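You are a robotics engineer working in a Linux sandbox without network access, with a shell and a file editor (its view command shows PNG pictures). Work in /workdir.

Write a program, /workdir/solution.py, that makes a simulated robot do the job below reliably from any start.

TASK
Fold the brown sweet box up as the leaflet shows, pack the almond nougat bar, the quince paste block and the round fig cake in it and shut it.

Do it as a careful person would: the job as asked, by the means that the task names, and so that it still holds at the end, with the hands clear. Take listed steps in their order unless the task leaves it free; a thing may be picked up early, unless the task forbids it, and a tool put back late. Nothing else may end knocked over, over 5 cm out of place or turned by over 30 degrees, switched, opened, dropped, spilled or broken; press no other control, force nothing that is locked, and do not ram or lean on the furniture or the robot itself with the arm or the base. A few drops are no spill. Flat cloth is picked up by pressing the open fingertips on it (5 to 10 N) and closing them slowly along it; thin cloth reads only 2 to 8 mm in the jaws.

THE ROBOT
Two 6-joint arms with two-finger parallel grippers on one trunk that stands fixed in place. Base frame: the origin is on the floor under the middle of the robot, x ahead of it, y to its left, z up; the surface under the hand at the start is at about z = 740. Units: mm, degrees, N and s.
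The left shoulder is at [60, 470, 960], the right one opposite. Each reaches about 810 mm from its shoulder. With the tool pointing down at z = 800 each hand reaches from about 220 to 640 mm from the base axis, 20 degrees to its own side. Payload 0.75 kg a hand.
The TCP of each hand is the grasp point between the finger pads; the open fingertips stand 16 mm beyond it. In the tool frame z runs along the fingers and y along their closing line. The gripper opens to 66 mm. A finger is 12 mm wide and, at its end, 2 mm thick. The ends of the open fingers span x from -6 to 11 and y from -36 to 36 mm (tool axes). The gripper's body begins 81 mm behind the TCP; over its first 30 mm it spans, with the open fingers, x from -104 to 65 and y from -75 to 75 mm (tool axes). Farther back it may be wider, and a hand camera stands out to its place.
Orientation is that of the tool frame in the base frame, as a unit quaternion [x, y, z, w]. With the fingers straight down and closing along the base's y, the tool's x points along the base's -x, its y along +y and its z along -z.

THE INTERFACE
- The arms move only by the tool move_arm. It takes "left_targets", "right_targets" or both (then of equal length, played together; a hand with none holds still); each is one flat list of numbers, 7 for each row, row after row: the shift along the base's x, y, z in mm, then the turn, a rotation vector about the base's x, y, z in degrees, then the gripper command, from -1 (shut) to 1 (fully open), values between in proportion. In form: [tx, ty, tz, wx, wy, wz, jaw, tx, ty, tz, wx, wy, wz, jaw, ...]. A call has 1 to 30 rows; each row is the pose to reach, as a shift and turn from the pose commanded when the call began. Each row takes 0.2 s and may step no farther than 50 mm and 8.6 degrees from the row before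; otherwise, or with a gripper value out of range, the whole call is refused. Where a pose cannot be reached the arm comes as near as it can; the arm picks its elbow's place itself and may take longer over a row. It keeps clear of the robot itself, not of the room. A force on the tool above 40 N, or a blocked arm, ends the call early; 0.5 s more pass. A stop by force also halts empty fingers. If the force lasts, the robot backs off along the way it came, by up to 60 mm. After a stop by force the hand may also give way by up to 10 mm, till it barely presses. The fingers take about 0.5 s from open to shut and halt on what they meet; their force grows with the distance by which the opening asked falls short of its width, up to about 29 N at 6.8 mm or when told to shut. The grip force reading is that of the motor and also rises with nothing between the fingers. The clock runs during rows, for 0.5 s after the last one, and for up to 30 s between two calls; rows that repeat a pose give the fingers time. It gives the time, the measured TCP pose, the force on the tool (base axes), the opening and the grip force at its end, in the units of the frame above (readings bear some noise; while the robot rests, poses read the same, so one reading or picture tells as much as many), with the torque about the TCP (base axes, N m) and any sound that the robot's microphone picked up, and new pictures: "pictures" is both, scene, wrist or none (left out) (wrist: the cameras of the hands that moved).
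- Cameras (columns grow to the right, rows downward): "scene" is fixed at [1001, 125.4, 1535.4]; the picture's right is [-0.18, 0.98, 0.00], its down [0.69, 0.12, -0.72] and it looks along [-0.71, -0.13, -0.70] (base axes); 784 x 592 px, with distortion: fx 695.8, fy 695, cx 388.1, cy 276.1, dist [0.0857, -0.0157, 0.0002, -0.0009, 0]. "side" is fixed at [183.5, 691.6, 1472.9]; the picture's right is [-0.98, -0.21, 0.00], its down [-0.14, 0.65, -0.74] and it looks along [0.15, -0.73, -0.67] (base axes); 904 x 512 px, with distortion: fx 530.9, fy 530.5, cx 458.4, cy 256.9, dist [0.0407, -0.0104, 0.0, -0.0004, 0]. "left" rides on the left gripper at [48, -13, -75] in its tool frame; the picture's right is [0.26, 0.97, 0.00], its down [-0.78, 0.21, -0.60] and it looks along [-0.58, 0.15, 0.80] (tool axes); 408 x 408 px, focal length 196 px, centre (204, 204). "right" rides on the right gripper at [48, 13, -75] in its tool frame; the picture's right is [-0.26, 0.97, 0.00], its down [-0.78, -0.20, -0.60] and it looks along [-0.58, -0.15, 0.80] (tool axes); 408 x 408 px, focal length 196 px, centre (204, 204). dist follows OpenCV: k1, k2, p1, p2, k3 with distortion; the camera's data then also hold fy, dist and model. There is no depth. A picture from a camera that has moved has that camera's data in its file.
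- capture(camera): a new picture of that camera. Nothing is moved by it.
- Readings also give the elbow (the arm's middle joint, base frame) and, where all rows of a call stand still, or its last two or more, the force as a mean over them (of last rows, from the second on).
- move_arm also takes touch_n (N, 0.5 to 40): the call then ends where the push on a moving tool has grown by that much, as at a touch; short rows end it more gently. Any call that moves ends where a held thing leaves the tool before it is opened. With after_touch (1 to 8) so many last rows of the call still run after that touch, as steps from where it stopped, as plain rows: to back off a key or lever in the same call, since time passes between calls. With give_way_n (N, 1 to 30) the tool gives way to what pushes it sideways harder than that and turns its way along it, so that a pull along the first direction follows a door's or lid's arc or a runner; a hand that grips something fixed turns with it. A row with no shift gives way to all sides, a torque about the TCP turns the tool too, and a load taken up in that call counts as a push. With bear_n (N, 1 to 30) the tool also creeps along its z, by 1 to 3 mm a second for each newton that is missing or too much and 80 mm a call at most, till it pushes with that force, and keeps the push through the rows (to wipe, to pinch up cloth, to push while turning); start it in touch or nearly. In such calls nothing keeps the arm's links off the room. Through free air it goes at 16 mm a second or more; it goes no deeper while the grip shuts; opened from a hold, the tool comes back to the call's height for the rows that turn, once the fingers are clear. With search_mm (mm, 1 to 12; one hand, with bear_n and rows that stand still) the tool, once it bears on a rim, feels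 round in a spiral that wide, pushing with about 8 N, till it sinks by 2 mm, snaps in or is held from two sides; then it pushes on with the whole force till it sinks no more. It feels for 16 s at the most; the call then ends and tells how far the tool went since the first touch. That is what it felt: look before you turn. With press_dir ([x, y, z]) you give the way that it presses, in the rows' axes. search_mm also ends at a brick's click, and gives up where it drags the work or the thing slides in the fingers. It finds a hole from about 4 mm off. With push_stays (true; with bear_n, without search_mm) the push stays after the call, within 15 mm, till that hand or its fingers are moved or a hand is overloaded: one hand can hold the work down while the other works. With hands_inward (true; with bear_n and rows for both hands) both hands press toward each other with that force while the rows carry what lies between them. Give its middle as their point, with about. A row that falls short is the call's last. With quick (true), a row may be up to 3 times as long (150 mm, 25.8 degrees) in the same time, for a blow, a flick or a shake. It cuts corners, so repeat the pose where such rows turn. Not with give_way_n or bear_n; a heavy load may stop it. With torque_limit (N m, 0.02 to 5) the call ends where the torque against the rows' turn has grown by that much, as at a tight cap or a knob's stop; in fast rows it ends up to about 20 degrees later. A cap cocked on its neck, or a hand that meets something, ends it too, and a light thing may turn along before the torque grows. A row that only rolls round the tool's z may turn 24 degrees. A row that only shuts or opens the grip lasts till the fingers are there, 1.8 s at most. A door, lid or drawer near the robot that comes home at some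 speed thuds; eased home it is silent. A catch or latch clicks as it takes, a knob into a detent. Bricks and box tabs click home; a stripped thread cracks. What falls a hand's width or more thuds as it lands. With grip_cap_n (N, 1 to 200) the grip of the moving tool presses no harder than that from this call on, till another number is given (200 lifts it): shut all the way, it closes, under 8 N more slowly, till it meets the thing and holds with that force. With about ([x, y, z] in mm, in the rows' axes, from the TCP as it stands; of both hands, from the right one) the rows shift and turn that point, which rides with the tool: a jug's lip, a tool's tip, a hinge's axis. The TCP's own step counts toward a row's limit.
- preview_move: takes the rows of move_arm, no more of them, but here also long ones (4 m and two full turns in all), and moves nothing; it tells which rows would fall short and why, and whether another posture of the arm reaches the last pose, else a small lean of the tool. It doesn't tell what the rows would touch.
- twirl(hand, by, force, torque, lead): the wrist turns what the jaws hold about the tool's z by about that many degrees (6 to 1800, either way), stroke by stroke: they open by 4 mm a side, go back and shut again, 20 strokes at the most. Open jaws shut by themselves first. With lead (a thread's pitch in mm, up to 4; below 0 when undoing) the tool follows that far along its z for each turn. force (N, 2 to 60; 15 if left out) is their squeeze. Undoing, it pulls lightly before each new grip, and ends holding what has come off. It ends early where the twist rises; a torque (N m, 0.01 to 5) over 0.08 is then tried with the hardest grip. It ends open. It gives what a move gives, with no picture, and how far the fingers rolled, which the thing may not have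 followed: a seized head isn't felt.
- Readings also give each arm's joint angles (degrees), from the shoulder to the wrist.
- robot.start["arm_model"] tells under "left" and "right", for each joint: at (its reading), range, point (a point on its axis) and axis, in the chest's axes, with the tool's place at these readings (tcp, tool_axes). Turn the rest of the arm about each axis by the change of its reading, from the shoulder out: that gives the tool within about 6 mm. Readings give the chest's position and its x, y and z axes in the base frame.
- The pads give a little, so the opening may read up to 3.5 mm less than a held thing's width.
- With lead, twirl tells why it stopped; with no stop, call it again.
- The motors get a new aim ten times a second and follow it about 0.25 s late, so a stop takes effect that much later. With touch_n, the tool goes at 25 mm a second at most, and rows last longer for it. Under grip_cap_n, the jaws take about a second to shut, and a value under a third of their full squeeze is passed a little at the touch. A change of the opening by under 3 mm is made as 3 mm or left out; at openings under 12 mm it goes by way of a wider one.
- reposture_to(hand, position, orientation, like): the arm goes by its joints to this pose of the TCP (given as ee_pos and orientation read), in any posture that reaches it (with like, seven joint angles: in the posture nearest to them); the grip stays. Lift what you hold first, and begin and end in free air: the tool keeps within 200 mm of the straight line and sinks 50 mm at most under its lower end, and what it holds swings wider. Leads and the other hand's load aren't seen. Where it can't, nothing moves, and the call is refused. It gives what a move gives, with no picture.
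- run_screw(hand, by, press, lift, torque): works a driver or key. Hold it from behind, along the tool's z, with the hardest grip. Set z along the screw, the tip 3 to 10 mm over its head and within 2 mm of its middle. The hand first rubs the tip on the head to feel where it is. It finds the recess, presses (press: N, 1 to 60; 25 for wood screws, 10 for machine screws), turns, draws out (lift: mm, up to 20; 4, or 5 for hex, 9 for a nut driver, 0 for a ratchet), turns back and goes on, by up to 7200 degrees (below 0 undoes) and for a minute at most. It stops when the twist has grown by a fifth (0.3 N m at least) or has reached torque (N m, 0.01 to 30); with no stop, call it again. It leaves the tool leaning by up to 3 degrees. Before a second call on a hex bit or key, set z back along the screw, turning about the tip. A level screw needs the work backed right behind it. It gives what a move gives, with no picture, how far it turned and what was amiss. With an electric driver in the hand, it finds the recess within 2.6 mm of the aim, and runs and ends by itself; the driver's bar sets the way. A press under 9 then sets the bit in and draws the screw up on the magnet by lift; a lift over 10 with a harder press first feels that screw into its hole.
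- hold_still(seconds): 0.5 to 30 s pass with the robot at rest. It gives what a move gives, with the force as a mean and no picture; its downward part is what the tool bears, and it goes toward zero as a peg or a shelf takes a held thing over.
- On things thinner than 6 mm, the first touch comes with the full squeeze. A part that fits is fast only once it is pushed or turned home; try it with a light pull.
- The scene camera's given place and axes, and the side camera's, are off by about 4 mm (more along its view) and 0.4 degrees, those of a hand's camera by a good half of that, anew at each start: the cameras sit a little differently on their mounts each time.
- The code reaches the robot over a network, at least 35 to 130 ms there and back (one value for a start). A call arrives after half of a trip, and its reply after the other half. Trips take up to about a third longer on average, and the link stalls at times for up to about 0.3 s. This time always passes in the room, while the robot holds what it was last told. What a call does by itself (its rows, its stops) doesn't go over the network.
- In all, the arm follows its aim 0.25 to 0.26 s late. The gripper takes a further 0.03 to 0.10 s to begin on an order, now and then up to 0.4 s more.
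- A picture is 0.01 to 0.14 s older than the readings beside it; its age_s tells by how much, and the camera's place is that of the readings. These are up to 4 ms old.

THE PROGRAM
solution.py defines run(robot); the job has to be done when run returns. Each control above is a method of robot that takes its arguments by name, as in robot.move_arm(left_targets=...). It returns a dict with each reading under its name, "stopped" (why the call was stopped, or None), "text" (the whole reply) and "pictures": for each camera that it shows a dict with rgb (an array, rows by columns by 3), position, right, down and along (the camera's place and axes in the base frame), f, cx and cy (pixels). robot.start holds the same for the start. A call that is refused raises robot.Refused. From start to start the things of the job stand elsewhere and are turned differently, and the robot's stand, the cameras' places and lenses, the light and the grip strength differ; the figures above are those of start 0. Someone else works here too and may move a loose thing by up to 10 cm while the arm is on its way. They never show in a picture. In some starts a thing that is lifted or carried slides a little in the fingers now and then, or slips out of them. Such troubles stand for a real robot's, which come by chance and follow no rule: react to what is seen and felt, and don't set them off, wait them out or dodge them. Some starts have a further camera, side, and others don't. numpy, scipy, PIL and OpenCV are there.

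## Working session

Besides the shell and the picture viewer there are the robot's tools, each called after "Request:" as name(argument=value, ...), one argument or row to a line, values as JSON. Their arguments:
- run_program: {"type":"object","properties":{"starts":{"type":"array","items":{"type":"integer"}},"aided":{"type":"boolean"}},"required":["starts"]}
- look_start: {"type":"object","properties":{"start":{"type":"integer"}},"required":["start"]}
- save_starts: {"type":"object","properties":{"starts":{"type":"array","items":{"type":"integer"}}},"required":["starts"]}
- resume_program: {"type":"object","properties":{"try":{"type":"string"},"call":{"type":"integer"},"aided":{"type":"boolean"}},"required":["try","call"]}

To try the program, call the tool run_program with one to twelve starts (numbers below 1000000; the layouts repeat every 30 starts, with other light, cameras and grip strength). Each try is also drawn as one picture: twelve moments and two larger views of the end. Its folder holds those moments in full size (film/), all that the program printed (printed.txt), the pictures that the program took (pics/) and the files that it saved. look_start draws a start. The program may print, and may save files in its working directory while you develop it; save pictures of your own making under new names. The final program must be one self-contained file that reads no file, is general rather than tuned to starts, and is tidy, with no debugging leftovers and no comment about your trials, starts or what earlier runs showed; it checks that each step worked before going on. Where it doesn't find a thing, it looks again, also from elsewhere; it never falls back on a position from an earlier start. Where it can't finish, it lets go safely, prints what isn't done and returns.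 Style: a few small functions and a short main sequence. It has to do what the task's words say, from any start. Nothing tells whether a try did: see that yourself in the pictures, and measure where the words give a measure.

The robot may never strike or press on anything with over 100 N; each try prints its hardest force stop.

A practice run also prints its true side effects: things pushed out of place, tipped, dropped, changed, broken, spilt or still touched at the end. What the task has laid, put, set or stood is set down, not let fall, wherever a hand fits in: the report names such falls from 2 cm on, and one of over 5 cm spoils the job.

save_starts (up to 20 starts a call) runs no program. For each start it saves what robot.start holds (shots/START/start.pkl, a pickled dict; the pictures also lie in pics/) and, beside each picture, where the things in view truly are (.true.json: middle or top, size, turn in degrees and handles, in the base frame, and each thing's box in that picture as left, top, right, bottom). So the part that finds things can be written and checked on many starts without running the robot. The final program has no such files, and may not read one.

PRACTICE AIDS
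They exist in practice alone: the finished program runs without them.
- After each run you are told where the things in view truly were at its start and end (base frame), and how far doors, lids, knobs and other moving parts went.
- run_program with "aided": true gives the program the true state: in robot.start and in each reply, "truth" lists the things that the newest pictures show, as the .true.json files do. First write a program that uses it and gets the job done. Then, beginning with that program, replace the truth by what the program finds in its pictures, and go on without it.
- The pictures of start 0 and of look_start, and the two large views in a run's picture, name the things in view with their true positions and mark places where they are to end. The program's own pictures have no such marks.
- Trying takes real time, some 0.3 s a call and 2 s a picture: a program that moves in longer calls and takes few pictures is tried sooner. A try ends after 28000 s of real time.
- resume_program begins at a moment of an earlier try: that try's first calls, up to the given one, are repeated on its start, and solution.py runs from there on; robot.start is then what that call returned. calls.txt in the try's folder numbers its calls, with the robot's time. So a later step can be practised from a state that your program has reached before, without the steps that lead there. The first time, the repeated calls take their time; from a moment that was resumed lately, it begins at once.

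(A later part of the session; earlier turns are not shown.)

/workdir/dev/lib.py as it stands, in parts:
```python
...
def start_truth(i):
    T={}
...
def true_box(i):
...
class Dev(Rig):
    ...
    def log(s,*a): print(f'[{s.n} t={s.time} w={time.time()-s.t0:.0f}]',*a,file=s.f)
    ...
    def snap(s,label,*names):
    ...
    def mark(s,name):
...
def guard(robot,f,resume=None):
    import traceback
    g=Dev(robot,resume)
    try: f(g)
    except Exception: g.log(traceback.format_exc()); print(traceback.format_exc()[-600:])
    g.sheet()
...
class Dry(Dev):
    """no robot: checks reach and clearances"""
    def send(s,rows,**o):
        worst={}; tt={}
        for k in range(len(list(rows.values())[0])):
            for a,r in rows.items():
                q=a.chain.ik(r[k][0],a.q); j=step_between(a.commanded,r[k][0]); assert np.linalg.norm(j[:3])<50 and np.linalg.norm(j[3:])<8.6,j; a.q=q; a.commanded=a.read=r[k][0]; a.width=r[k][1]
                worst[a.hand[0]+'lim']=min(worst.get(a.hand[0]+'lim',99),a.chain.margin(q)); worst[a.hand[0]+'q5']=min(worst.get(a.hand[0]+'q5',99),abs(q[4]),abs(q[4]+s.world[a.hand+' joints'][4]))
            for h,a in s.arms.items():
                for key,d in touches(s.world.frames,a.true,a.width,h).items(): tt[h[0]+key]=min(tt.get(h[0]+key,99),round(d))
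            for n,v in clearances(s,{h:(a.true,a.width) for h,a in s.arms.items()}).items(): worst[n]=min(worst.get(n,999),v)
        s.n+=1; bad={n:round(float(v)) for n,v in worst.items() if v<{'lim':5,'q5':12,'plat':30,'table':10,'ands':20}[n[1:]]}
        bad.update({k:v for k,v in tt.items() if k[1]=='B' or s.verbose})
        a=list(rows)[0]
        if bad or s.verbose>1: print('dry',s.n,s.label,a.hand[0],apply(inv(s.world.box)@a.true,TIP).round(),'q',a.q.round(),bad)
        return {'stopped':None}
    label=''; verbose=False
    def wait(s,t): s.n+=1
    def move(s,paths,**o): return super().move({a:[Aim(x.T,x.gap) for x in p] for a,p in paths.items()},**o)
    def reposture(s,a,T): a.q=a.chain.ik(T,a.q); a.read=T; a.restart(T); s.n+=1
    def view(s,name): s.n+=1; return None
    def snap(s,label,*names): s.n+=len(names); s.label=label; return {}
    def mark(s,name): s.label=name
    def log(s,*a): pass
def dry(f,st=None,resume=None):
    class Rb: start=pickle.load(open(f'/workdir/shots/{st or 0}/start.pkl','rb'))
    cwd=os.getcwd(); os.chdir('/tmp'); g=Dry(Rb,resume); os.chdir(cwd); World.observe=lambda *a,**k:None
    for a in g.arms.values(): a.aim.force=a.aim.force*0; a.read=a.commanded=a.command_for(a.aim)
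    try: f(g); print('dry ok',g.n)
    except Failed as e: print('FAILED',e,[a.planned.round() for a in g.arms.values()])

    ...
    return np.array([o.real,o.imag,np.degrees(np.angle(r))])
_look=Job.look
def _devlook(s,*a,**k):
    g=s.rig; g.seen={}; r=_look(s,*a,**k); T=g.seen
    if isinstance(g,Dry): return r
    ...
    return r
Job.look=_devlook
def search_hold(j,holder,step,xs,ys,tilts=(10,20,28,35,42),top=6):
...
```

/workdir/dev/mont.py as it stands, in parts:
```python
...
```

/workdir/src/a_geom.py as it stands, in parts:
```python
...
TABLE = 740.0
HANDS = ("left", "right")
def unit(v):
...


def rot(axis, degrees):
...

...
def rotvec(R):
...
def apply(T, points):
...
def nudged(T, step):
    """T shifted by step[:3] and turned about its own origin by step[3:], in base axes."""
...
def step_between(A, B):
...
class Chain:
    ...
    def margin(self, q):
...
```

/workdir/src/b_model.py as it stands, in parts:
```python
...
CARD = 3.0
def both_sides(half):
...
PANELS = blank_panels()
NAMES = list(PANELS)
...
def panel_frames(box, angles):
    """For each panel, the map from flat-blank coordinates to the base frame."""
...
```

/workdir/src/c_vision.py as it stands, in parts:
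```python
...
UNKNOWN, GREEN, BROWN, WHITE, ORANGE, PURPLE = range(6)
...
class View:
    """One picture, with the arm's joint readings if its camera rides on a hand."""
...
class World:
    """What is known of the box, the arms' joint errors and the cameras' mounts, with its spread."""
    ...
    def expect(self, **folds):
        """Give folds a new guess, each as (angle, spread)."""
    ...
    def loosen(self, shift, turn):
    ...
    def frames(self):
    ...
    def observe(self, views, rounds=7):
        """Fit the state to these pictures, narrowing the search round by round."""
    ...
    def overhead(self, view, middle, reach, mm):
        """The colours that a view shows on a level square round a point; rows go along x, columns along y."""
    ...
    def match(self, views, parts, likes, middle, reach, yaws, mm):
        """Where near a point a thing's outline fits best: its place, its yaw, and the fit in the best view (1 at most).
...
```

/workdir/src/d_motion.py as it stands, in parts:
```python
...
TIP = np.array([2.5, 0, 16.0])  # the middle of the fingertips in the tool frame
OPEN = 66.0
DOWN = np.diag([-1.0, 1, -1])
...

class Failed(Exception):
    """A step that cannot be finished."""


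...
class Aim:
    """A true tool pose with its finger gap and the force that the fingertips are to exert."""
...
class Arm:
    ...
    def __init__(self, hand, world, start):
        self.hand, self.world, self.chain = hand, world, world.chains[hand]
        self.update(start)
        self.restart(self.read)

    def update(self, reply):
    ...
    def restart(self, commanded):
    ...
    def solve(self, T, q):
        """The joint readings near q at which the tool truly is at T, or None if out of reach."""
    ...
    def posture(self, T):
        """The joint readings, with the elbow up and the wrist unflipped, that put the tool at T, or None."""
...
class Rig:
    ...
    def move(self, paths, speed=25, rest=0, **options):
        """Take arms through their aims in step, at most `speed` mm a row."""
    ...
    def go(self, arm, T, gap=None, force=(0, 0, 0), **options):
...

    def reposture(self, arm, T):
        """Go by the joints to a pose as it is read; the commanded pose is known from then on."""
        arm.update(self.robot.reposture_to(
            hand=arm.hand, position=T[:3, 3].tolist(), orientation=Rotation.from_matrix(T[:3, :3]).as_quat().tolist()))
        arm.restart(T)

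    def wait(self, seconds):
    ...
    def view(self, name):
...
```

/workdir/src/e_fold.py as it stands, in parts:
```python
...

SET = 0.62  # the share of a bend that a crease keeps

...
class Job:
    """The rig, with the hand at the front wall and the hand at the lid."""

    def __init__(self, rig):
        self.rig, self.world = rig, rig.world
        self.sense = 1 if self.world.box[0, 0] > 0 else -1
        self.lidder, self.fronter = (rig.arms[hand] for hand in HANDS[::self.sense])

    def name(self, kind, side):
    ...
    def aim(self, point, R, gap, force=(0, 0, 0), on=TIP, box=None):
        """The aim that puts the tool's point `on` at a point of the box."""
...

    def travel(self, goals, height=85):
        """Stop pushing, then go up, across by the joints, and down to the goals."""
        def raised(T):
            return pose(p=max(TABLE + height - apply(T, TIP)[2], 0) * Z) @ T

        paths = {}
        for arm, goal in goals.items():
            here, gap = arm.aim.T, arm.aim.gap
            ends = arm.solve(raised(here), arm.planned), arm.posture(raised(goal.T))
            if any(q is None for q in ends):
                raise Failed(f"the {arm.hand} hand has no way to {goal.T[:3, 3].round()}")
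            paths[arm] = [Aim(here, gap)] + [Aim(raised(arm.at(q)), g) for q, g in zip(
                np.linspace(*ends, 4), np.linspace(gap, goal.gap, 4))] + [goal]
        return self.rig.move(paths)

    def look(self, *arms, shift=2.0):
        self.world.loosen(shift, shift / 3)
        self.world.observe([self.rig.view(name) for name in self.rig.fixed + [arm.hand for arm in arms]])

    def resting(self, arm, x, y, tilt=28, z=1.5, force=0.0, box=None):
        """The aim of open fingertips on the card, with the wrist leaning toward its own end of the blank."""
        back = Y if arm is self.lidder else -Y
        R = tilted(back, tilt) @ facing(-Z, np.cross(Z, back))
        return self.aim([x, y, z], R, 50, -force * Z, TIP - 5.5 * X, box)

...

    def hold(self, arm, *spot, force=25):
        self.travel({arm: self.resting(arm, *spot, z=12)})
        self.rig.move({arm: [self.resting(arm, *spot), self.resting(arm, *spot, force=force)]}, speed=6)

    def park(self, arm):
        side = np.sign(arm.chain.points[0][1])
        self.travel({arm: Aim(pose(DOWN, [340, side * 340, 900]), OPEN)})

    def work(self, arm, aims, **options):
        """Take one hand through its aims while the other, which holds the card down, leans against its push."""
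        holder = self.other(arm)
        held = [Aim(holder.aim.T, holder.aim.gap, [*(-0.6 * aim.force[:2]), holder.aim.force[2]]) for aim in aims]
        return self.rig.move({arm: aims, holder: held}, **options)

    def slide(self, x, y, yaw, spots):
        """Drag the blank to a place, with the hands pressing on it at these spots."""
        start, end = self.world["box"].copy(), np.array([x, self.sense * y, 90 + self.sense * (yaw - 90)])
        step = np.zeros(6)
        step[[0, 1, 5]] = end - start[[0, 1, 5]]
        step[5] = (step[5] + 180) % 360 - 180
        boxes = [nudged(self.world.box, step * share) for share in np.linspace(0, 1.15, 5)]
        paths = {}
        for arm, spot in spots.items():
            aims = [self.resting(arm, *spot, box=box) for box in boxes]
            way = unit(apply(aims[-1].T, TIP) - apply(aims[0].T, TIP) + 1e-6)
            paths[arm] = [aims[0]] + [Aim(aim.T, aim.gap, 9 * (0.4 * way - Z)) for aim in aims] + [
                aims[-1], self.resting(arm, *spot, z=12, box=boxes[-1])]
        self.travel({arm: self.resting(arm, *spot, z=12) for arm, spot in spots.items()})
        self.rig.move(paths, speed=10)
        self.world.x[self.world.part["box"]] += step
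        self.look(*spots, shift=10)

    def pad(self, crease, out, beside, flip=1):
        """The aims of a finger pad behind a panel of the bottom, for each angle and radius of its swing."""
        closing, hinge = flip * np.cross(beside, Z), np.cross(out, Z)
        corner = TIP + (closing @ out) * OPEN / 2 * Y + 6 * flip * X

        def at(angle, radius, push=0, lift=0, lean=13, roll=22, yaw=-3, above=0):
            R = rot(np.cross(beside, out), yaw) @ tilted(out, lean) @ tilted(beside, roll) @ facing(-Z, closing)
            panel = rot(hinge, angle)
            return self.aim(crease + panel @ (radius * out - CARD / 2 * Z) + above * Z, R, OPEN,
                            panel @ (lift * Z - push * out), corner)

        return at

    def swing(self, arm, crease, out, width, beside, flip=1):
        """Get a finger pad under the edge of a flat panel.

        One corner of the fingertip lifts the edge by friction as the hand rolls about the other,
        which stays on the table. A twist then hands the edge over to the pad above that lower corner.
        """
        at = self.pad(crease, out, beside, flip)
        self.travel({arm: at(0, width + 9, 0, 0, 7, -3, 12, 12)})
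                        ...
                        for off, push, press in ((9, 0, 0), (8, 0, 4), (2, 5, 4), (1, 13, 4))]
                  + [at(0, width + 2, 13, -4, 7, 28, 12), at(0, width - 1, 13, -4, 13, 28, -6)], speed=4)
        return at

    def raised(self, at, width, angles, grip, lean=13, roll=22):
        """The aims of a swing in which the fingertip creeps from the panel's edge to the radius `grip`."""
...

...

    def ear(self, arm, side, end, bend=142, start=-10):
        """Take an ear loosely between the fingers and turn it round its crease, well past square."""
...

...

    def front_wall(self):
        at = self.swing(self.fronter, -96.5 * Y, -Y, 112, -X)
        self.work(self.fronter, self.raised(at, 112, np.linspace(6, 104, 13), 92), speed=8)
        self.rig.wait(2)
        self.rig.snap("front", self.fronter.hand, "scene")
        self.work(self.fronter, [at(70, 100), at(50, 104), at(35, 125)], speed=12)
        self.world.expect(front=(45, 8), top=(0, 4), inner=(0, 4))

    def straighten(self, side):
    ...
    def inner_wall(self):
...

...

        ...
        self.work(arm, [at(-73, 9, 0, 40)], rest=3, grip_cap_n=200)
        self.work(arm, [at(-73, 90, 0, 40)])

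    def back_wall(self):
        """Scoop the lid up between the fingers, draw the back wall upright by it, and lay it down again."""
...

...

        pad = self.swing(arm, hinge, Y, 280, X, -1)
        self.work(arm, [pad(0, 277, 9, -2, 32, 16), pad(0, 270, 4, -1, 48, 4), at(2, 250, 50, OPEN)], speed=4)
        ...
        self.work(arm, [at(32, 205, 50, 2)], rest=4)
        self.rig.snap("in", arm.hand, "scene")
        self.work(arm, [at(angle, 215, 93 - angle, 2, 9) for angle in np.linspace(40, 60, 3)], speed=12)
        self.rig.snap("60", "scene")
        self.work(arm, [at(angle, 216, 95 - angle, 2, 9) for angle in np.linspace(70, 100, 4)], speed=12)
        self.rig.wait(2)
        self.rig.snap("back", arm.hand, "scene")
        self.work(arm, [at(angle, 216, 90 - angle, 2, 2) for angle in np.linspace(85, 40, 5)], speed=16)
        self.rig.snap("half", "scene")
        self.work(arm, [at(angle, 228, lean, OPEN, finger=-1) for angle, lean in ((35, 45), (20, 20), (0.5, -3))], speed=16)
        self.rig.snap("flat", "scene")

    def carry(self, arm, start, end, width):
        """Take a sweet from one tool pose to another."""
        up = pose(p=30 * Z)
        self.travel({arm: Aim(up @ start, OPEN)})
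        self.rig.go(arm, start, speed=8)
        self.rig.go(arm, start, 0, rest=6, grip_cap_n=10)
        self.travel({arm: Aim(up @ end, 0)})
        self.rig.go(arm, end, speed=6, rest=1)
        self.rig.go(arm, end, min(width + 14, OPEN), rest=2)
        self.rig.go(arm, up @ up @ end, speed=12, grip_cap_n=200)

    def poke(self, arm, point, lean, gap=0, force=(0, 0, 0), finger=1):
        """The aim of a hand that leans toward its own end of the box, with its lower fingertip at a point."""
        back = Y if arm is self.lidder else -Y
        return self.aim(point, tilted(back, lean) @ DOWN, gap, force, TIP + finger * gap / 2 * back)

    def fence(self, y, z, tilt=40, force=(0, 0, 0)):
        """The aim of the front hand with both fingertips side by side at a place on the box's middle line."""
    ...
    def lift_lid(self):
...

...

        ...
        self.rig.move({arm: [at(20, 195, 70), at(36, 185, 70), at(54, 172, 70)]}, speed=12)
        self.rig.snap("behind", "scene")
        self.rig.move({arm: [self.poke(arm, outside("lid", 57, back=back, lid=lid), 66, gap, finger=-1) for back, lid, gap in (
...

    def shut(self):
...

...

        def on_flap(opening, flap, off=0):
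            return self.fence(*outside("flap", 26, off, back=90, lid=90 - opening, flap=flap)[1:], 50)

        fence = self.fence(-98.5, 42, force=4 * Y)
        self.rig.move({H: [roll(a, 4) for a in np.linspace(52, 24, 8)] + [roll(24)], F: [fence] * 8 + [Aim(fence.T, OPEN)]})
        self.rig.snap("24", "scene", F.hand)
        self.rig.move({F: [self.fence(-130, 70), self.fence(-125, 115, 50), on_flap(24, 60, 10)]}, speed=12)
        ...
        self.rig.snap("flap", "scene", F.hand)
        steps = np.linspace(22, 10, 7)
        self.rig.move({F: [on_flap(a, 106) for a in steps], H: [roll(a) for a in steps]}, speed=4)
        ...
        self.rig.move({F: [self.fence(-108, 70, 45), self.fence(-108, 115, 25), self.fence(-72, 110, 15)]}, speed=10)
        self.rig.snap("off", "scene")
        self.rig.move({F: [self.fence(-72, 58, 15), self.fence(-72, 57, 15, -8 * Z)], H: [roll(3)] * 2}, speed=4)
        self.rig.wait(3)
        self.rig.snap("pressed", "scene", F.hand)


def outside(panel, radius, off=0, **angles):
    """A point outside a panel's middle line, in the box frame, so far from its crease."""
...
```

```bash
cd /workdir; cp -r src /tmp/src_c5; python - <<'E'
s=open('src/b_model.py').read()
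s=s.rstrip('\n')+'''


def outlines(frames):
    return [apply(frames[name], [(x, y, 0) for x, y in PANELS[name][3]]) for name in NAMES]


def outside(panel, radius, off=0, **angles):
    """A point outside a panel's middle line, in the box frame, so far from its crease."""
    return apply(panel_frames(np.eye(4), angles)[panel], PANELS[panel][1] + [0, radius, -CARD / 2 - off])


'''
open('src/b_model.py','w').write(s)

s=open('src/c_vision.py').read()
s=s.rstrip('\n')+'''

    def locate_box(self, views, reach, turn):
        """Search round the box's last place, and move it there if it has clearly left; gives the fit."""
        parts = outlines(panel_frames(np.eye(4), self.angles))
        middle = (np.vstack(parts).max(0) + np.vstack(parts).min(0)) / 2 * Y
        was, heading = apply(self.box, middle), self["box"][5]
        place, yaw, fit = self.match(views, [part - middle for part in parts], [0, -1, 1, -0.5, 0, -1], was, reach,
                                     heading + np.arange(-turn, turn + 1, 3), 6)
        if fit > 0.4 and (np.linalg.norm(place - was) > 10 or abs(yaw - heading) > 4):
            x, y, _ = place - rot(Z, yaw) @ middle
            self.x[self.part["box"][[0, 1, 5]]] = x, y, yaw
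            self.loosen(8, 2.5)
        return fit


class Sweet:
    """A sweet's shape and colours, and where it was last seen."""

    def __init__(self, name, size, likes, grip, spot):
        self.name, self.likes, self.grip, self.spot = name, likes, grip, np.array([*spot, 0])
        self.length, self.width, self.height = size
        self.round = self.length == self.width
        outline = [rot(Z, a)[:2, 0] for a in range(0, 360, 20)] if self.round else both_sides([(1, -1), (1, 1)])
        self.corners = np.array([(x, y, z) for x, y in outline for z in (-1, 1)]) * size / 2
        self.radius = np.linalg.norm(self.corners[0, :2])
        self.middle, self.yaw = None, 0

    @property
    def pose(self):
        return pose(rot(Z, self.yaw), self.middle)

    def search(self, world, views, near, reach):
        """Its likeliest middle and yaw near a place, and how well it fits there."""
        middle, yaw = np.array([*near[:2], TABLE + self.height / 2]), 0
        for span, turns, mm in ((reach, np.arange(0, 180, 15), 5), (16, np.arange(-15, 16, 2.5), 1)):
            middle, yaw, fit = world.match(views, [self.corners], self.likes, middle, span, [0] if self.round else yaw + turns, mm)
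        return middle, yaw, fit


class Tabletop:
    """A map of where the table is and of what stands on it, apart from the blank and the sweets."""

    MIDDLE, REACH, MM = np.array([450, 0, TABLE]), 800, 4

    def __init__(self, world, views, sweets):
        green = np.any([world.overhead(view, self.MIDDLE, self.REACH, self.MM) == GREEN for view in views], 0)
        green = cv2.morphologyEx(np.uint8(green), cv2.MORPH_CLOSE, np.ones((3, 3)))
        loose = np.zeros_like(green)
        for shape in outlines(world.frames) + [apply(sweet.pose, sweet.corners) for sweet in sweets]:
            cv2.fillConvexPoly(loose, cv2.convexHull(np.int32(np.c_[self.cells(shape)[::-1]])), 1)
        loose = cv2.dilate(loose, np.ones((17, 17)))
        green = cv2.morphologyEx(green, cv2.MORPH_OPEN, np.ones((5, 5)))
        pieces = cv2.connectedComponents(green | loose)[1]
        green &= pieces == pieces[self.cells(world["box"])]
        self.top = cv2.fillConvexPoly(np.zeros_like(green), cv2.convexHull(cv2.findNonZero(green)), 1)
        free = self.top & (green | loose)
        self.room, self.depth = (cv2.distanceTransform(part, cv2.DIST_L2, 5) * self.MM for part in (free, self.top - free))

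    def cells(self, points):
        offset = np.asarray(points)[..., :2] - self.MIDDLE[:2] + self.REACH
        return tuple(np.round(np.clip(offset, 0, 2 * self.REACH) / self.MM).astype(int).T)

    def edge(self, y):
        """The x at which the table begins."""
        return self.MIDDLE[0] - self.REACH + self.MM * self.top[:, self.cells([0, y])[1]].argmax()


'''
open('src/c_vision.py','w').write(s)

s=open('src/d_motion.py').read()
s=s.replace('''    def reposture(self, arm, T):''','''    def travel(self, goals, height=85):
        """Stop pushing, then go up, across by the joints, and down to the goals."""
        def raised(T):
            return pose(p=max(TABLE + height - apply(T, TIP)[2], 0) * Z) @ T

        paths = {}
        for arm, goal in goals.items():
            here, gap = arm.aim.T, arm.aim.gap
            ends = arm.solve(raised(here), arm.planned), arm.posture(raised(goal.T))
            if any(q is None for q in ends):
                raise Failed(f"the {arm.hand} hand has no way to {goal.T[:3, 3].round()}")
            paths[arm] = [Aim(here, gap)] + [Aim(raised(arm.at(q)), g) for q, g in zip(
                np.linspace(*ends, 4), np.linspace(gap, goal.gap, 4))] + [goal]
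        return self.move(paths)

    def park(self, *arms):
        self.travel({arm: Aim(pose(DOWN, [340, arm.side * 380, 930]), OPEN) for arm in arms or self.arms.values()}, 110)

    def reposture(self, arm, T):''')
s=s.replace('''        self.update(start)
        self.restart(self.read)''','''        self.side = np.sign(self.chain.points[0][1])
        self.update(start)
        self.restart(self.read)''')
s=s.rstrip('\n')+'''

    def views(self, *arms):
        return [self.view(name) for name in self.fixed + [arm.hand for arm in arms]]

    def look(self, *arms, shift=2.0):
        """Find the box again with the fixed cameras and those of these hands; gives how far it has moved."""
        views, corners = self.views(*arms), np.vstack(outlines(self.world.frames)[0])
        self.world.locate_box(views[:len(self.fixed)], 150, 30)
        self.world.loosen(shift, shift / 3)
        self.world.observe(views)
        return np.linalg.norm(outlines(self.world.frames)[0] - corners, axis=1).max()

    def find_blank(self):
        """Find the flat blank, then look at it from several poses of each hand to learn that arm's errors."""
        for arm in self.arms.values():
            self.reposture(arm, pose(DOWN, [330, arm.side * 380, 980]))
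        self.world.x[self.world.part["box"]] = 450, 0, TABLE + CARD / 2, 0, 0, 0
        views = self.views()
        if self.world.locate_box(views + [View(name, self.robot.start["pictures"][name]) for name in self.fixed], 400, 180) <= 0.4:
            raise Failed("the blank is not to be seen")
        self.world.observe(views)
        for arm in self.arms.values():
            for x, y, z, tilt, nod, turn in CALIBRATION:
                R = rot(X, -arm.side * tilt) @ rot(Y, nod) @ rot(Z, -arm.side * turn) @ DOWN
                self.go(arm, pose(R, [x, arm.side * y, z]), speed=35, rest=1)
                self.look(arm, shift=0)
            self.park(arm)


'''
s=s.replace('''

class Failed(''','''CALIBRATION = [(340, 150, 900, 25, 10, 20), (380, 110, 840, 15, -15, 100), (300, 130, 830, 35, 15, 60), (340, 90, 850, 30, -10, 0)]


class Failed(''',1)
open('src/d_motion.py','w').write(s)

s=open('src/e_fold.py').read()
def cut(a,b,new=''):
    global s
    i=s.index(a); j=s.index(b,i) if b else len(s); s=s[:i]+new+s[j:]
cut('    def travel(self','    def resting(')
cut('    def park(self','    def work(')
cut('    def carry(self','    def poke(')
cut('def outside(',None)
s=s.replace('self.travel(','self.rig.travel(').replace('self.look(','self.rig.look(')
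s=s.replace('''    def __init__(self, rig):
        self.rig, self.world = rig, rig.world''','''    def __init__(self, rig, table):
        self.rig, self.world, self.table = rig, rig.world, table''')
cut('    def hold(self','    def work(','''    def hold(self, arm, *spot):
        """Press the card on the table with one hand, once it is seen to lie under that hand."""
        for _ in range(3):
            self.rig.travel({arm: self.resting(arm, *spot, z=70)})
            if self.rig.look(arm) < 15:
                self.rig.move({arm: [self.resting(arm, *spot, z=12)]})
                return self.rig.move({arm: [self.resting(arm, *spot), self.resting(arm, *spot, force=25)]}, speed=6)
        raise Failed("the box does not lie still")

''')
cut('    def slide(self','    def pad(','''    def slide(self, step, spots):
        """Drag the blank, with the hands pressing on it at these spots."""
        boxes = [nudged(self.world.box, step * share) for share in np.linspace(0, 1.15, 5)]
        paths = {}
        for arm, spot in spots.items():
            aims = [self.resting(arm, *spot, box=box) for box in boxes]
            way = unit(apply(aims[-1].T, TIP) - apply(aims[0].T, TIP) + 1e-6)
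            paths[arm] = [aims[0]] + [Aim(aim.T, aim.gap, 9 * (0.4 * way - Z)) for aim in aims] + [
                aims[-1], self.resting(arm, *spot, z=12, box=boxes[-1])]
        self.rig.travel({arm: self.resting(arm, *spot, z=12) for arm, spot in spots.items()})
        self.rig.move(paths, speed=10)
        self.world.x[self.world.part["box"]] += step
        self.rig.look(*spots, shift=10)

    def place(self, x, y, front_spot, lid_spot):
        """Bring the blank to a place, square to the robot."""
        for tries in range(5):
            step = step_between(self.world.box, pose(rot(Z, 90 - 90 * self.sense), [x, self.sense * y, 0])) * [1, 1, 0, 0, 0, 1]
            if np.linalg.norm(step * [1, 1, 0, 0, 0, 3]) < 12 + 3 * tries:
                return
            self.slide(step, {self.fronter: front_spot, self.lidder: lid_spot})
        raise Failed("the blank does not slide")

''')
cut('    def raised(self','    def ear(','''    def raised(self, at, width, angles, grip, lean=13, roll=22, press=3):
        """The aims of a swing in which the fingertip creeps from the panel's edge to the radius `grip`."""
        return [at(angle, np.interp(angle, [10, 90], [width, grip]), np.interp(angle, [30, 60], [9, 0]),
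                   np.interp(angle, [120, 154], [3, press]), np.interp(angle, [40, 85], [13, lean]),
                   np.interp(angle, [30, 80], [22, roll]), above=np.interp(angle, [30, 70], [-5, 0])) for angle in angles]

    def feel_edge(self, arm):
        """A finger that has lost the edge runs on ahead of its aim, for nothing takes its push."""
        ahead = (apply(arm.true, TIP) - apply(arm.aim.T, TIP)) @ unit(arm.aim.force * [1, 1, 0])
        if ahead > 7:
            raise Failed("the finger slipped off the edge")

    def crease(self, arm, fold, crease, out, width, beside, bend, flip=1, lean=13, roll=22, press=3):
        """Bend a flat panel well past upright and hold it there, so that it springs back to upright."""
        at = self.swing(arm, np.array(crease, float), out, width, beside, flip)
        self.work(arm, self.raised(at, width, np.linspace(12, 60, 5), width - 8, lean, roll), speed=6)
        self.work(arm, self.raised(at, width, np.linspace(75, bend, 7), width - 8, lean, roll, press), speed=8)
        self.rig.wait(5)
        self.rig.snap("bent", arm.hand)
        self.work(arm, [at(angle, width - 7, 0, 0, lean, roll) for angle in np.linspace(bend - 15, bend * 0.45, 5)], speed=12)
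        self.world.expect(**{fold: (SET * bend, 6)})
        self.rig.go(arm, pose(p=60 * Z) @ arm.aim.T)
        self.rig.look(arm)

    def side_wall(self, side):
        if side > 0:
            self.place(max(355, self.table.edge(0) + 75), -80, (0, -150), (0, 170))
        else:
            self.place(max(425, self.table.edge(-115 * self.sense) + 175), -60, (0, -150), (0, 170))
        self.hold(self.lidder, -40 * side, 45)
        self.world.expect(**{self.name(ear, side): (-15, 6) for ear in ("earF", "earB")})
        self.crease(self.fronter, self.name("side", side), [91.5 * side, -55, 0], side * X, 53, -Y, 154, press=14)

''')
s=s.replace('SET = 0.62','SET = 0.55')
s=s.replace('''13, 28, -6)], speed=4)
        return at''','''13, 28, -6)], speed=4)
        self.feel_edge(arm)
        return at''')
cut('    def ear(self','    def front_wall(','''    def ear(self, arm, side, end, start=-10):
        """Take an ear loosely between the fingers and turn it round its crease, well past square."""
        bend = 157 if end > 0 else 142

        def at(angle, gap, above=0):
            turn, out = rot(Z, side * end * angle), np.interp(angle, [100, 140], [0, end > 0])
            return self.aim([side * 91.5, end * 93, 20 + 14 * out + above] + turn @ ((42 + 8 * out) * end * Y),
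                            turn @ rot(Z, -90 * side * end) @ DOWN, gap)

        self.rig.travel({arm: at(start, 56)})
        self.work(arm, [at(start, 7)], rest=2)
        self.work(arm, [at(angle, 7) for angle in np.linspace(start + 15, bend, 9)])
        self.rig.wait(3)
        self.work(arm, [at(bend - 25, 10), at(85, 20), at(80, 40), at(80, 40, 65)])
        self.world.expect(**{self.name("earF" if end < 0 else "earB", side): (SET * bend, 6)})

    def ears(self, end):
        arm = self.lidder if end > 0 else self.fronter
        self.place(380, 0, (0, -150), (0, 170))
        self.rig.park(arm)
        self.hold(self.other(arm), *((0, -150, 15) if end > 0 else (0, 125, 20)))
        for side in (1, -1):
            self.ear(arm, side, end)
        self.rig.look(arm)

''')
s=s.replace('''    def front_wall(self):
''','''    def front_wall(self):
        self.hold(self.lidder, 5, 140, 22)
''')
s=s.replace('''        self.rig.snap("front", self.fronter.hand, "scene")
''','')
s=s.replace('''        self.rig.travel({arm: at(-205, 62, 35, 54)}, 125)''','''        for side in (1, -1):
            self.straighten(side)
        self.rig.travel({arm: at(-205, 62, 35, 54)}, 125)
        self.rig.look(arm)''')
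for t in ('roll','pinch','light'): s=s.replace(f'        self.rig.snap("{t}", arm.hand)\n','')
s=s.replace('''        self.work(arm, [at(-73, 90, 0, 40)])
''','''        self.work(arm, [at(-73, 90, 0, 40)])
        self.world.expect(front=(90, 0.5), top=(81, 1), inner=(98, 1), earFL=(90, 0.5), earFR=(90, 0.5), sideL=(88.5, 0.5), sideR=(88.5, 0.5))
''')
s=s.replace('''        pad = self.swing(arm, hinge, Y, 280, X, -1)''','''        self.rig.park(arm)
        self.hold(self.fronter, 0, 20, 25)
        pad = self.swing(arm, hinge, Y, 280, X, -1)''')
for t in ('"in", arm.hand, "scene"','"60", "scene"','"half", "scene"','"flat", "scene"'): s=s.replace(f'        self.rig.snap({t})\n','')
s=s.replace('self.rig.snap("back", arm.hand, "scene")','self.rig.snap("back", "scene")')
s=s.replace('''(0.5, -3))], speed=16)
''','''(0.5, -3))], speed=16)
        self.rig.travel({arm: self.resting(arm, 0, 380, 10, z=110)})
        self.world.expect(back=(1, 1), lid=(3, 2), flap=(2, 4))

    def wing(self, side):
        if side > 0:
            self.place(max(360, self.table.edge(0) + 65), -150, (0, -20, 20), (0, 250, 10))
        else:
            self.place(max(430, self.table.edge(20 * self.sense) + 162), -260, (0, 170), (0, 330, 20))
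        self.rig.travel({self.lidder: self.resting(self.lidder, 0, 380, 10, z=110)})
        self.hold(self.fronter, -20 * side, 187)
        self.crease(self.lidder, self.name("wing", side), [87 * side, 280, 0], side * X, 44.5, Y,
                    *((168, -1, 25, 22) if side > 0 else (164, -1, 22, 18)))

    def flap(self):
        self.crease(self.lidder, "flap", [0, 332.5, 0], Y, 44, -X, 122, 1, 32, 8)
''')
s=s.replace('''        self.rig.travel({arm: at(3, 256, 44), self.fronter: self.fence(-108, 42)})
''','''        self.rig.travel({arm: at(18, 280, 44), self.fronter: self.fence(-130, 90)})
        self.rig.look(arm, self.fronter, shift=4)
        self.rig.travel({arm: at(3, 256, 44), self.fronter: self.fence(-116, 42)})
''')
s=s.replace('''        def on_flap(opening, flap, off=0):
            return self.fence(*outside("flap", 26, off, back=90, lid=90 - opening, flap=flap)[1:], 50)
''','''        def on_flap(opening, flap, off=0):
            return self.fence(*outside("flap", 24, off, back=90, lid=88 - opening, flap=flap)[1:], 50, (flap - 60) / 18 * Y)
''')
s=s.replace('steps = np.linspace(22, 10, 7)','steps = np.linspace(22, 9, 7)')
s=s.replace('''        self.rig.snap("pressed", "scene", F.hand)
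''','''        self.rig.snap("pressed", F.hand)
        self.rig.move({F: [self.fence(-72, 66, 15), self.fence(-87, 66, 0), self.fence(-87, 55, 0), self.fence(-87, 54, 0, -14 * Z)]}, speed=4)
        self.rig.wait(4)
        self.rig.snap("top", F.hand)
        self.rig.move({H: [self.poke(H, [0, 112, 60], 20, OPEN)]}, speed=5)
        self.rig.park()
        self.rig.snap("end", *self.rig.fixed)
''')
for t in ('"off", "scene"','"behind", "scene"'): s=s.replace(f'        self.rig.snap({t})\n','')
s=s.replace('"scene", F.hand','F.hand')
open('src/e_fold.py','w').write(s)
E
cat > src/f_pack.py <<'E'
# ------------------------------------------------------------------ the sweets

BODY = np.array([(x, side * y, z) for side in (1, -1) for x, y, z in (
    (-36, 76, -76), (22, 76, -76), (-110, 22, -88), (-110, 22, -135), (60, 23, -72), (-33, 62, -42), (28, 62, -42))])
STAND = 210, 858  # the gripper's body keeps beyond this x or above this z
VIEWPOINTS = [(400, 260, 1000, 90), (400, 330, 1000, -90), (380, 400, 1020, 0), (340, 150, 1040, 30)]


class Packer:
    """Finds the sweets and moves them."""

    def __init__(self, rig):
        self.rig, self.world, self.table = rig, rig.world, None
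        self.sweets = [
            Sweet("round fig cake", (54, 54, 22), [0, -1, -1, 0.3, -1, 1.5], 4, (-28, 47)),
            Sweet("quince paste block", (75, 48, 22), [0, -1, -1, 0, 1, -1], 5.5, (-30, -33)),
            Sweet("almond nougat bar", (115, 42, 20), [0, -1, -1, 1, -1, -1], 5.5, (34, 0)),
        ]

    def overlook(self, x, y, z, turn):
        """New pictures from all cameras, with the hands high over their halves of the table."""
        arms = self.rig.arms.values()
        self.rig.travel({arm: Aim(pose(rot(Z, arm.side * turn) @ DOWN, [x, arm.side * y, z]), OPEN) for arm in arms})
        return self.rig.views(*arms)

    def spot(self, sweet, views):
        """Search both halves of the table for a sweet; tells whether it was found."""
        sweet.middle, sweet.yaw, fit = max((
            sweet.search(self.world, [view for view in views if view.name in self.rig.fixed + [arm.hand]], [480, arm.side * 360], 360)
            for arm in self.rig.arms.values()), key=lambda found: found[2])
        return fit > 0.55

    def seek(self, sweet):
        if not any(self.spot(sweet, self.overlook(*viewpoint)) for viewpoint in VIEWPOINTS[::-1]):
            raise Failed(f"the {sweet.name} is not to be seen")

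    def survey(self):
        views = [view for viewpoint in VIEWPOINTS[:3] for view in self.overlook(*viewpoint)]
        for sweet in self.sweets:
            if not self.spot(sweet, views):
                self.seek(sweet)
        self.table = Tabletop(self.world, [view for view in views if view.name in HANDS], self.sweets)

    def reaches(self, arm, T):
        body = apply(T, BODY)
        if ((body[:, 0] < STAND[0]) & (body[:, 2] < STAND[1])).any() or body[:, 2].min() < TABLE + 12:
            return False
        postures = (arm.posture(pose(p=up * Z) @ T) for up in (0, 75))
        return all(q is not None and arm.chain.margin(q) > 3 and q[4] > 12 for q in postures)

    def grasp(self, sweet, ends):
        """The hand, and its most upright poses that take a sweet from where it lies to one of these ends."""
        turns = [(turn, 0) for turn in range(0, 360, 30)] if sweet.round else product((0, 180), (0, 20, -20))
        options = []
        for (turn, askew), lean, tilt, off in product(turns, range(-45, 46, 15), (0, 10, -10), (0,) if sweet.round else (0, 14, -14)):
            R = rot(Y, lean) @ rot(X, tilt) @ DOWN
            grip = pose(R, [off, 0, 1.5 + 0.4 * abs(tilt)] - R @ (TIP - 7 * Z))
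            start = sweet.pose @ pose(rot(Z, turn + askew))
            for end in ends(start):
                body = np.vstack([apply(T @ grip, BODY) for T in (start, end)])
                clash = max(0, (self.table.depth[self.table.cells(body)] - 0.15 * (body[:, 2] - TABLE)).max())
                cost = abs(lean) + 2.5 * abs(tilt) + 2 * abs(askew) + 2 * abs(off) + 3 * clash - 2 * start[:3, 0] @ end[:3, 0]
                options.append((cost, start @ grip, end @ grip))
        arm = self.rig.arms["left" if sweet.middle[1] > 0 else "right"]
        for _, start, end in sorted(options, key=lambda option: option[0]):
            if self.reaches(arm, start) and self.reaches(arm, end):
                return arm, start, end
        raise Failed(f"the {sweet.name} is out of reach")

    def take(self, sweet, ends):
        """Hover over a sweet till it is seen right under the hand, and grip it; gives the hand and its end pose."""
        for _ in range(5):
            arm, start, _ = self.grasp(sweet, ends)
            self.rig.travel({arm: Aim(pose(p=70 * Z) @ start, OPEN)})
            was = sweet.middle
            sweet.middle, sweet.yaw, fit = sweet.search(self.world, [self.rig.view(arm.hand)], was, 120)
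            if fit < 0.5:
                self.seek(sweet)
            elif np.linalg.norm(sweet.middle - was) < 15:
                arm, start, end = self.grasp(sweet, ends)
                self.rig.travel({arm: Aim(pose(p=30 * Z) @ start, OPEN)}, 70)
                self.rig.go(arm, start, speed=8)
                self.rig.go(arm, start, 0, rest=9, grip_cap_n=sweet.grip)
                if abs(arm.width - sweet.width + 2) < 7:
                    return arm, end
                self.rig.go(arm, start, OPEN, rest=3)
        raise Failed(f"the {sweet.name} could not be gripped")

    def carry(self, sweet, ends, height):
        """Move a sweet, keeping it low till it nears the box, and set it down."""
        arm, end = self.take(sweet, ends)
        low = pose(p=28 * Z) @ arm.aim.T
        self.rig.go(arm, low, speed=8)
        way = [pose(p=share * (end - low)[:3, 3] * [1, 1, 0]) @ low for share in np.linspace(0, 1, 20)]
        card = cv2.convexHull(np.float32(np.vstack(outlines(self.world.frames))[:, :2]))
        clear = takewhile(lambda T: cv2.pointPolygonTest(card, T[:2, 3].tolist(), True) < -85 and self.reaches(arm, T), way)
        self.rig.travel({arm: Aim([low, *clear][-1], 0)}, 0)
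        self.rig.travel({arm: Aim(pose(p=25 * Z) @ end, 0)}, height)
        self.rig.go(arm, pose(p=-Z) @ end, speed=6, rest=1)
        if arm.width < sweet.width - 9:
            raise Failed(f"the {sweet.name} slipped out")
        self.rig.go(arm, arm.aim.T, min(sweet.width + 12, OPEN), rest=3)
        self.rig.go(arm, pose(p=70 * Z) @ end, speed=12, grip_cap_n=200)
        self.rig.go(arm, arm.aim.T, OPEN, rest=1)
        sweet.middle, sweet.yaw, fit = sweet.search(self.world, [self.rig.view(arm.hand)], end[:3, 3], 60)

    def set_aside(self, sweet):
        """Move a sweet out of the strip in which the blank is worked, to where it is easy to reach."""
        def spare(points):
            x, y = points[..., 0], points[..., 1]
            lidward = y * np.sign(self.world.box[0, 0])
            apart = np.max([-365 - lidward, lidward - 425, x - 570, np.minimum(x - 480, lidward - 340)], 0) - sweet.radius
            return np.min([apart, 560 - np.hypot(x - 60, np.abs(y) - 470), x - 265], 0)

        if spare(sweet.middle) > -10:
            return
        points = np.stack(np.meshgrid(range(200, 700, 10), range(-700, 700, 10), sweet.middle[2:]), -1).reshape(-1, 3)
        points = points[points[:, 1] * sweet.middle[1] > 0]
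        room = np.min([spare(points), self.table.room[self.table.cells(points)] - sweet.radius - 20] + [
            np.linalg.norm(points - other.middle, axis=1) - other.radius - sweet.radius - 15
            for other in self.sweets if other is not sweet], 0)
        goal = points[np.argmax(10 * np.minimum(room, 10) - np.linalg.norm(points - sweet.middle, axis=1))]
        self.carry(sweet, lambda start: [pose(rot(Z, turn) @ start[:3, :3], goal) for turn in (0, 60, -60)], 33)

    def pack(self, sweet):
        self.rig.park()
        self.rig.look()
        box = self.world.box
        turn = rot(Z, self.world["box"][5] + (0 if box[0, 0] > 0 else 180))
        goal = apply(box, [0, 3, (CARD + sweet.height) / 2]) + turn @ sweet.spot
        self.carry(sweet, lambda start: [pose(turn @ rot(Z, across), goal) for across in (90, -90)], 72)
        if np.linalg.norm(sweet.middle - goal) > 14:
            raise Failed(f"the {sweet.name} is not in its place")


E
cat > src/g_main.py <<'E'
# ------------------------------------------------------------------ the job


def steps(rig):
    """The job's steps in their order: what each does, its function and its arguments."""
    packer = Packer(rig)
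    yield "finding the blank", rig.find_blank
    yield "finding the sweets", packer.survey
    for sweet in packer.sweets:
        yield f"setting the {sweet.name} aside", packer.set_aside, sweet
    job = Job(rig, packer.table)
    yield "raising the far side wall", job.side_wall, 1
    yield "raising the near side wall", job.side_wall, -1
    yield "turning in the front ears", job.ears, -1
    yield "turning in the back ears", job.ears, 1
    yield "raising the front wall", job.front_wall
    yield "rolling in the inner wall", job.inner_wall
    yield "raising the back wall", job.back_wall
    yield "folding the far wing", job.wing, 1
    yield "folding the near wing", job.wing, -1
    yield "folding the flap", job.flap
    yield "bringing the box between the hands", job.place, 362, 0, (0, -20, 20), (0, 260, 20)
    for sweet in packer.sweets:
        yield f"packing the {sweet.name}", packer.pack, sweet
    yield "raising the lid", job.lift_lid
    yield "shutting the lid", job.shut
E
sed -i '1i from itertools import product, takewhile\n' src/a_geom.py; head -8 src/a_geom.py
```

```text
from itertools import product, takewhile

import cv2
import numpy as np
from scipy.ndimage import gaussian_filter1d, map_coordinates, minimum_filter1d
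from scipy.spatial.transform import Rotation

# ------------------------------------------------------------------ geometry (mm, degrees)
```

```bash
cd /workdir; python - <<'E'
s=open('src/g_main.py').read()
s=s.replace('def steps(rig):','def steps(rig, packer):').replace('    packer = Packer(rig)\n','')
open('src/g_main.py','w').write(s)
s=open('dev/lib.py').read()
s=s.replace('''_look=Job.look
def _devlook(s,*a,**k):
    g=s.rig;''','''_look=Rig.look
def _devlook(s,*a,**k):
    g=s;''').replace('Job.look=_devlook','''Rig.look=_devlook
G=[None]
_search=Sweet.search
def _devsearch(s,world,views,near,reach):
    r=_search(s,world,views,near,reach); g=G[0]; t=None
    for v in views: t=getattr(v,'truth',{}).get(s.name,t)
    if g: g.log('FIND',s.name.split()[1],[v.name for v in views] if len(views)<4 else len(views),r[0][:2],r[1],round(float(r[2]),2),'err',None if t is None else np.r_[r[0][:2]-t['centre'][:2],0 if s.round else (r[1]-t['yaw']+90)%180-90,t['centre'][2],t['tilt']])
    return r
Sweet.search=_devsearch
def pipeline(g,last=99,tries=2):
    if not hasattr(g,'packer'): g.packer=Packer(g); g.step=0
    g.packer.rig=g; first=g.step
    for k,(what,f,*a) in enumerate(steps(g,g.packer)):
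        if k<first: continue
        if k>last: break
        g.label=what; g.log('STEP',k,what)
        for t in range(tries):
            try: f(*a); break
            except Failed as e:
                g.log('Failed',e); g.snap('failed',*g.fixed)
                if t==tries-1 or not ('pack' in what or 'aside' in what or 'slipped' in str(e)): raise
                g.park(); g.look(shift=5)
        g.step=k+1; g.packer.rig=None; g.mark(f's{k}'); g.packer.rig=g
def dry_all(i,off=(0,0)):
    T=start_truth(i); T={k:(np.array(t['centre']),t['yaw']) for k,t in T.items() if 'size' in t}
    def loc(w,v,reach,turn):
        if turn>90: w.x[w.part['box']]=true_box(i)
        return 1
    World.locate_box=loc
    Sweet.search=lambda s,w,v,near,reach:(*T[s.name],1)
    def grasp(p,s,ends,_g=Packer.__dict__.get('_g') or Packer.grasp):
        Packer._g=_g; t=time.time(); r=_g(p,s,ends); p.last=r; p.t=time.time()-t; return r
    Packer.grasp=grasp
    def take(p,s,ends,_t=Packer.__dict__.get('_t') or Packer.take):
        Packer._t=_t; r=_t(p,s,ends); arm,a,b=p.last; N=b@inv(a)@s.pose; T[s.name]=N[:3,3],rotvec(N[:3,:3])[2]
        lean=np.degrees(np.arccos(-a[2,2]))
        if lean>1 or 'aside' in p.rig.label: print(f'  {s.name.split()[1]} {s.middle[:2].round()}->{N[:2,3].round()}'+(f' lean {lean:.0f} t{p.t:.1f}' if lean>1 else ''),end=';')
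        return r
    Packer.take=take
    def table(t,w,views,sw,_i=Tabletop.__dict__.get('_i') or Tabletop.__init__):
        Tabletop._i=_i; _i(t,w,[View(n,pickle.load(open(f'/workdir/shots/{k}/start.pkl','rb'))['pictures'][n]) for k in range(i,70,30) for n in('scene','side')],sw); print('edge',t.edge(-115),t.edge(20),end=';')
    Tabletop.__init__=table
    def place(j,x,y,*a,_p=Job.__dict__.get('_p') or Job.place): Job._p=_p; _p(j,x+off[0],y+off[1],*a)
    Job.place=place
    print('\\n==',i,end=' '); dry(lambda g:pipeline(g,tries=1),i)''')
s=s.replace("    g=Dev(robot,resume)\n","    g=G[0]=Dev(robot,resume)\n")
open('dev/lib.py','w').write(s)
E
cat > dev/t_dry.py <<'E'
import sys; sys.path.insert(0,'/workdir/dev')
from lib import *
off=eval(sys.argv[1])
for i in sys.argv[2:]: dry_all(int(i),off)
E
time python dev/t_dry.py 0,0 19
```

```text
Traceback (most recent call last):
  File "/workdir/dev/t_dry.py", line 4, in <module>
    for i in sys.argv[2:]: dry_all(int(i),off)
                           ~~~~~~~^^^^^^^^^^^^
  File "/workdir/dev/lib.py", line 202, in dry_all
    T=start_truth(i); T={k:(np.array(t['centre']),t['yaw']) for k,t in T.items() if 'size' in t}
                                     ~^^^^^^^^^^
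KeyError: 'centre'

real	0m0.681s
user	0m0.735s
sys	0m0.069s
```

```bash
cd /workdir; sed -i "s/for k,t in T.items() if 'size' in t}/for k,t in T.items() if 'centre' in t and 'yaw' in t}/; s/    T=start_truth(i); T={k/    T={**start_truth(i+30),**start_truth(i)}; T={k/" dev/lib.py; time python dev/t_dry.py 0,0 19
```

```text
== 19 Traceback (most recent call last):
  File "/workdir/dev/t_dry.py", line 4, in <module>
    for i in sys.argv[2:]: dry_all(int(i),off)
                           ~~~~~~~^^^^^^^^^^^^
  File "/workdir/dev/lib.py", line 222, in dry_all
    print('\n==',i,end=' '); dry(lambda g:pipeline(g,tries=1),i)
                             ~~~^^^^^^^^^^^^^^^^^^^^^^^^^^^^^^^^
  File "/workdir/dev/lib.py", line 141, in dry
    try: f(g); print('dry ok',g.n)
         ~^^^
  File "/workdir/dev/lib.py", line 222, in <lambda>
    print('\n==',i,end=' '); dry(lambda g:pipeline(g,tries=1),i)
                                          ~~~~~~~~^^^^^^^^^^^
  File "/workdir/dev/lib.py", line 195, in pipeline
    try: f(*a); break
         ~^^^^
  File "/workdir/src/f_pack.py", line 40, in survey
    if not self.spot(sweet, views):
           ~~~~~~~~~^^^^^^^^^^^^^^
  File "/workdir/src/f_pack.py", line 28, in spot
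    sweet.middle, sweet.yaw, fit = max((
                                   ~~~^^
        sweet.search(self.world, [view for view in views if view.name in self.rig.fixed + [arm.hand]], [480, arm.side * 360], 360)
        ^^^^^^^^^^^^^^^^^^^^^^^^^^^^^^^^^^^^^^^^^^^^^^^^^^^^^^^^^^^^^^^^^^^^^^^^^^^^^^^^^^^^^^^^^^^^^^^^^^^^^^^^^^^^^^^^^^^^^^^^^^
        for arm in self.rig.arms.values()), key=lambda found: found[2])
        ^^^^^^^^^^^^^^^^^^^^^^^^^^^^^^^^^^^^^^^^^^^^^^^^^^^^^^^^^^^^^^^
  File "/workdir/src/f_pack.py", line 29, in <genexpr>
    sweet.search(self.world, [view for view in views if view.name in self.rig.fixed + [arm.hand]], [480, arm.side * 360], 360)
                                                        ^^^^^^^^^
AttributeError: 'NoneType' object has no attribute 'name'

real	0m2.780s
user	0m2.916s
sys	0m0.068s
```

```bash
cd /workdir; sed -i "s/    def view(s,name): s.n+=1; return None/    def view(s,name): s.n+=1; return type('V',(),{'name':name})/" dev/lib.py; time python dev/t_dry.py 0,0 19 2>&1 | tail -30
```

```text
== 19 edge 210.0 226.0;FAILED the round fig cake could not be gripped [array([ 30.,  29., 111.,   0.,  40., 107.]), array([ 12.,  -5., 104.,   0.,  82.,  12.])]
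real	0m5.264s
user	0m5.396s
sys	0m0.068s
```

```bash
cd /workdir; python - <<'E'
s=open('dev/lib.py').read()
s=s.replace("a.commanded=a.read=r[k][0]; a.width=r[k][1]","a.commanded=a.read=r[k][0]; s.cap=o.get('grip_cap_n',s.cap); a.width=max(r[k][1],46*(s.cap<6))")
s=s.replace("    label=''; verbose=False","    label=''; verbose=False; cap=200")
s=s.replace("def snap(s,label,*names): s.n+=len(names); s.label=label; return {}","def snap(s,label,*names): s.n+=len(names); return {}")
s=s.replace("    def mark(s,name): s.label=name","    def mark(s,name): pass")
s=s.replace("print('FAILED',e,","print('FAILED',g.label,e,")
open('dev/lib.py','w').write(s)
E
time python dev/t_dry.py 0,0 19 2>&1 | tail -30
```

```text
/workdir/src/a_geom.py:16: RuntimeWarning: invalid value encountered in divide
  return np.asarray(v, float) / np.linalg.norm(v)

== 19 edge 210.0 226.0;  fig [399. 275.]->[520. 380.];dry 107 raising the near side wall r [-107.  -42.   15.] q [  50.   27.  122.   85.   12. -131.] {'rq5': 6}
dry 108 raising the near side wall r [-76. -41.  67.] q [ 49.  21. 115.  20.  17. -64.] {'rq5': 9}
dry 136 turning in the front ears r [-100. -132.   22.] q [ 57.  28. 109.  -0.  43. 157.] {'rplat': 26}
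dry 137 turning in the front ears r [-100. -132.   22.] q [ 57.  28. 109.  -0.  43. 157.] {'rplat': 26}
dry 157 turning in the back ears l [-100.  132.   22.] q [ 57.  28. 109.  -0.  43. 157.] {'lplat': 26}
dry 158 turning in the back ears l [-100.  132.   22.] q [ 57.  28. 109.  -0.  43. 157.] {'lplat': 26}
dry 173 raising the front wall r [  12. -170.   14.] q [ 49.  28. 121. -78.  16. 132.] {'rq5': 11}
dry 179 rolling in the inner wall r [-96. -29.  52.] q [ 63.  27. 108.   2.  19. -35.] {'rplat': 21}
dry 237 folding the near wing r [88. 50. 33.] q [35. 39. 91. 39. 38. 96.] {'rB:sideR': 4, 'rB:top': 2, 'rB:inner': 2, 'rB:earFR': 5, 'rB:front': 3}
dry 250 folding the near wing l [-93. 266.  17.] q [ 55.  37. 101.  39.  14. 101.] {'lq5': 11}
dry ok 355
real	0m27.224s
user	0m27.317s
sys	0m0.098s
```

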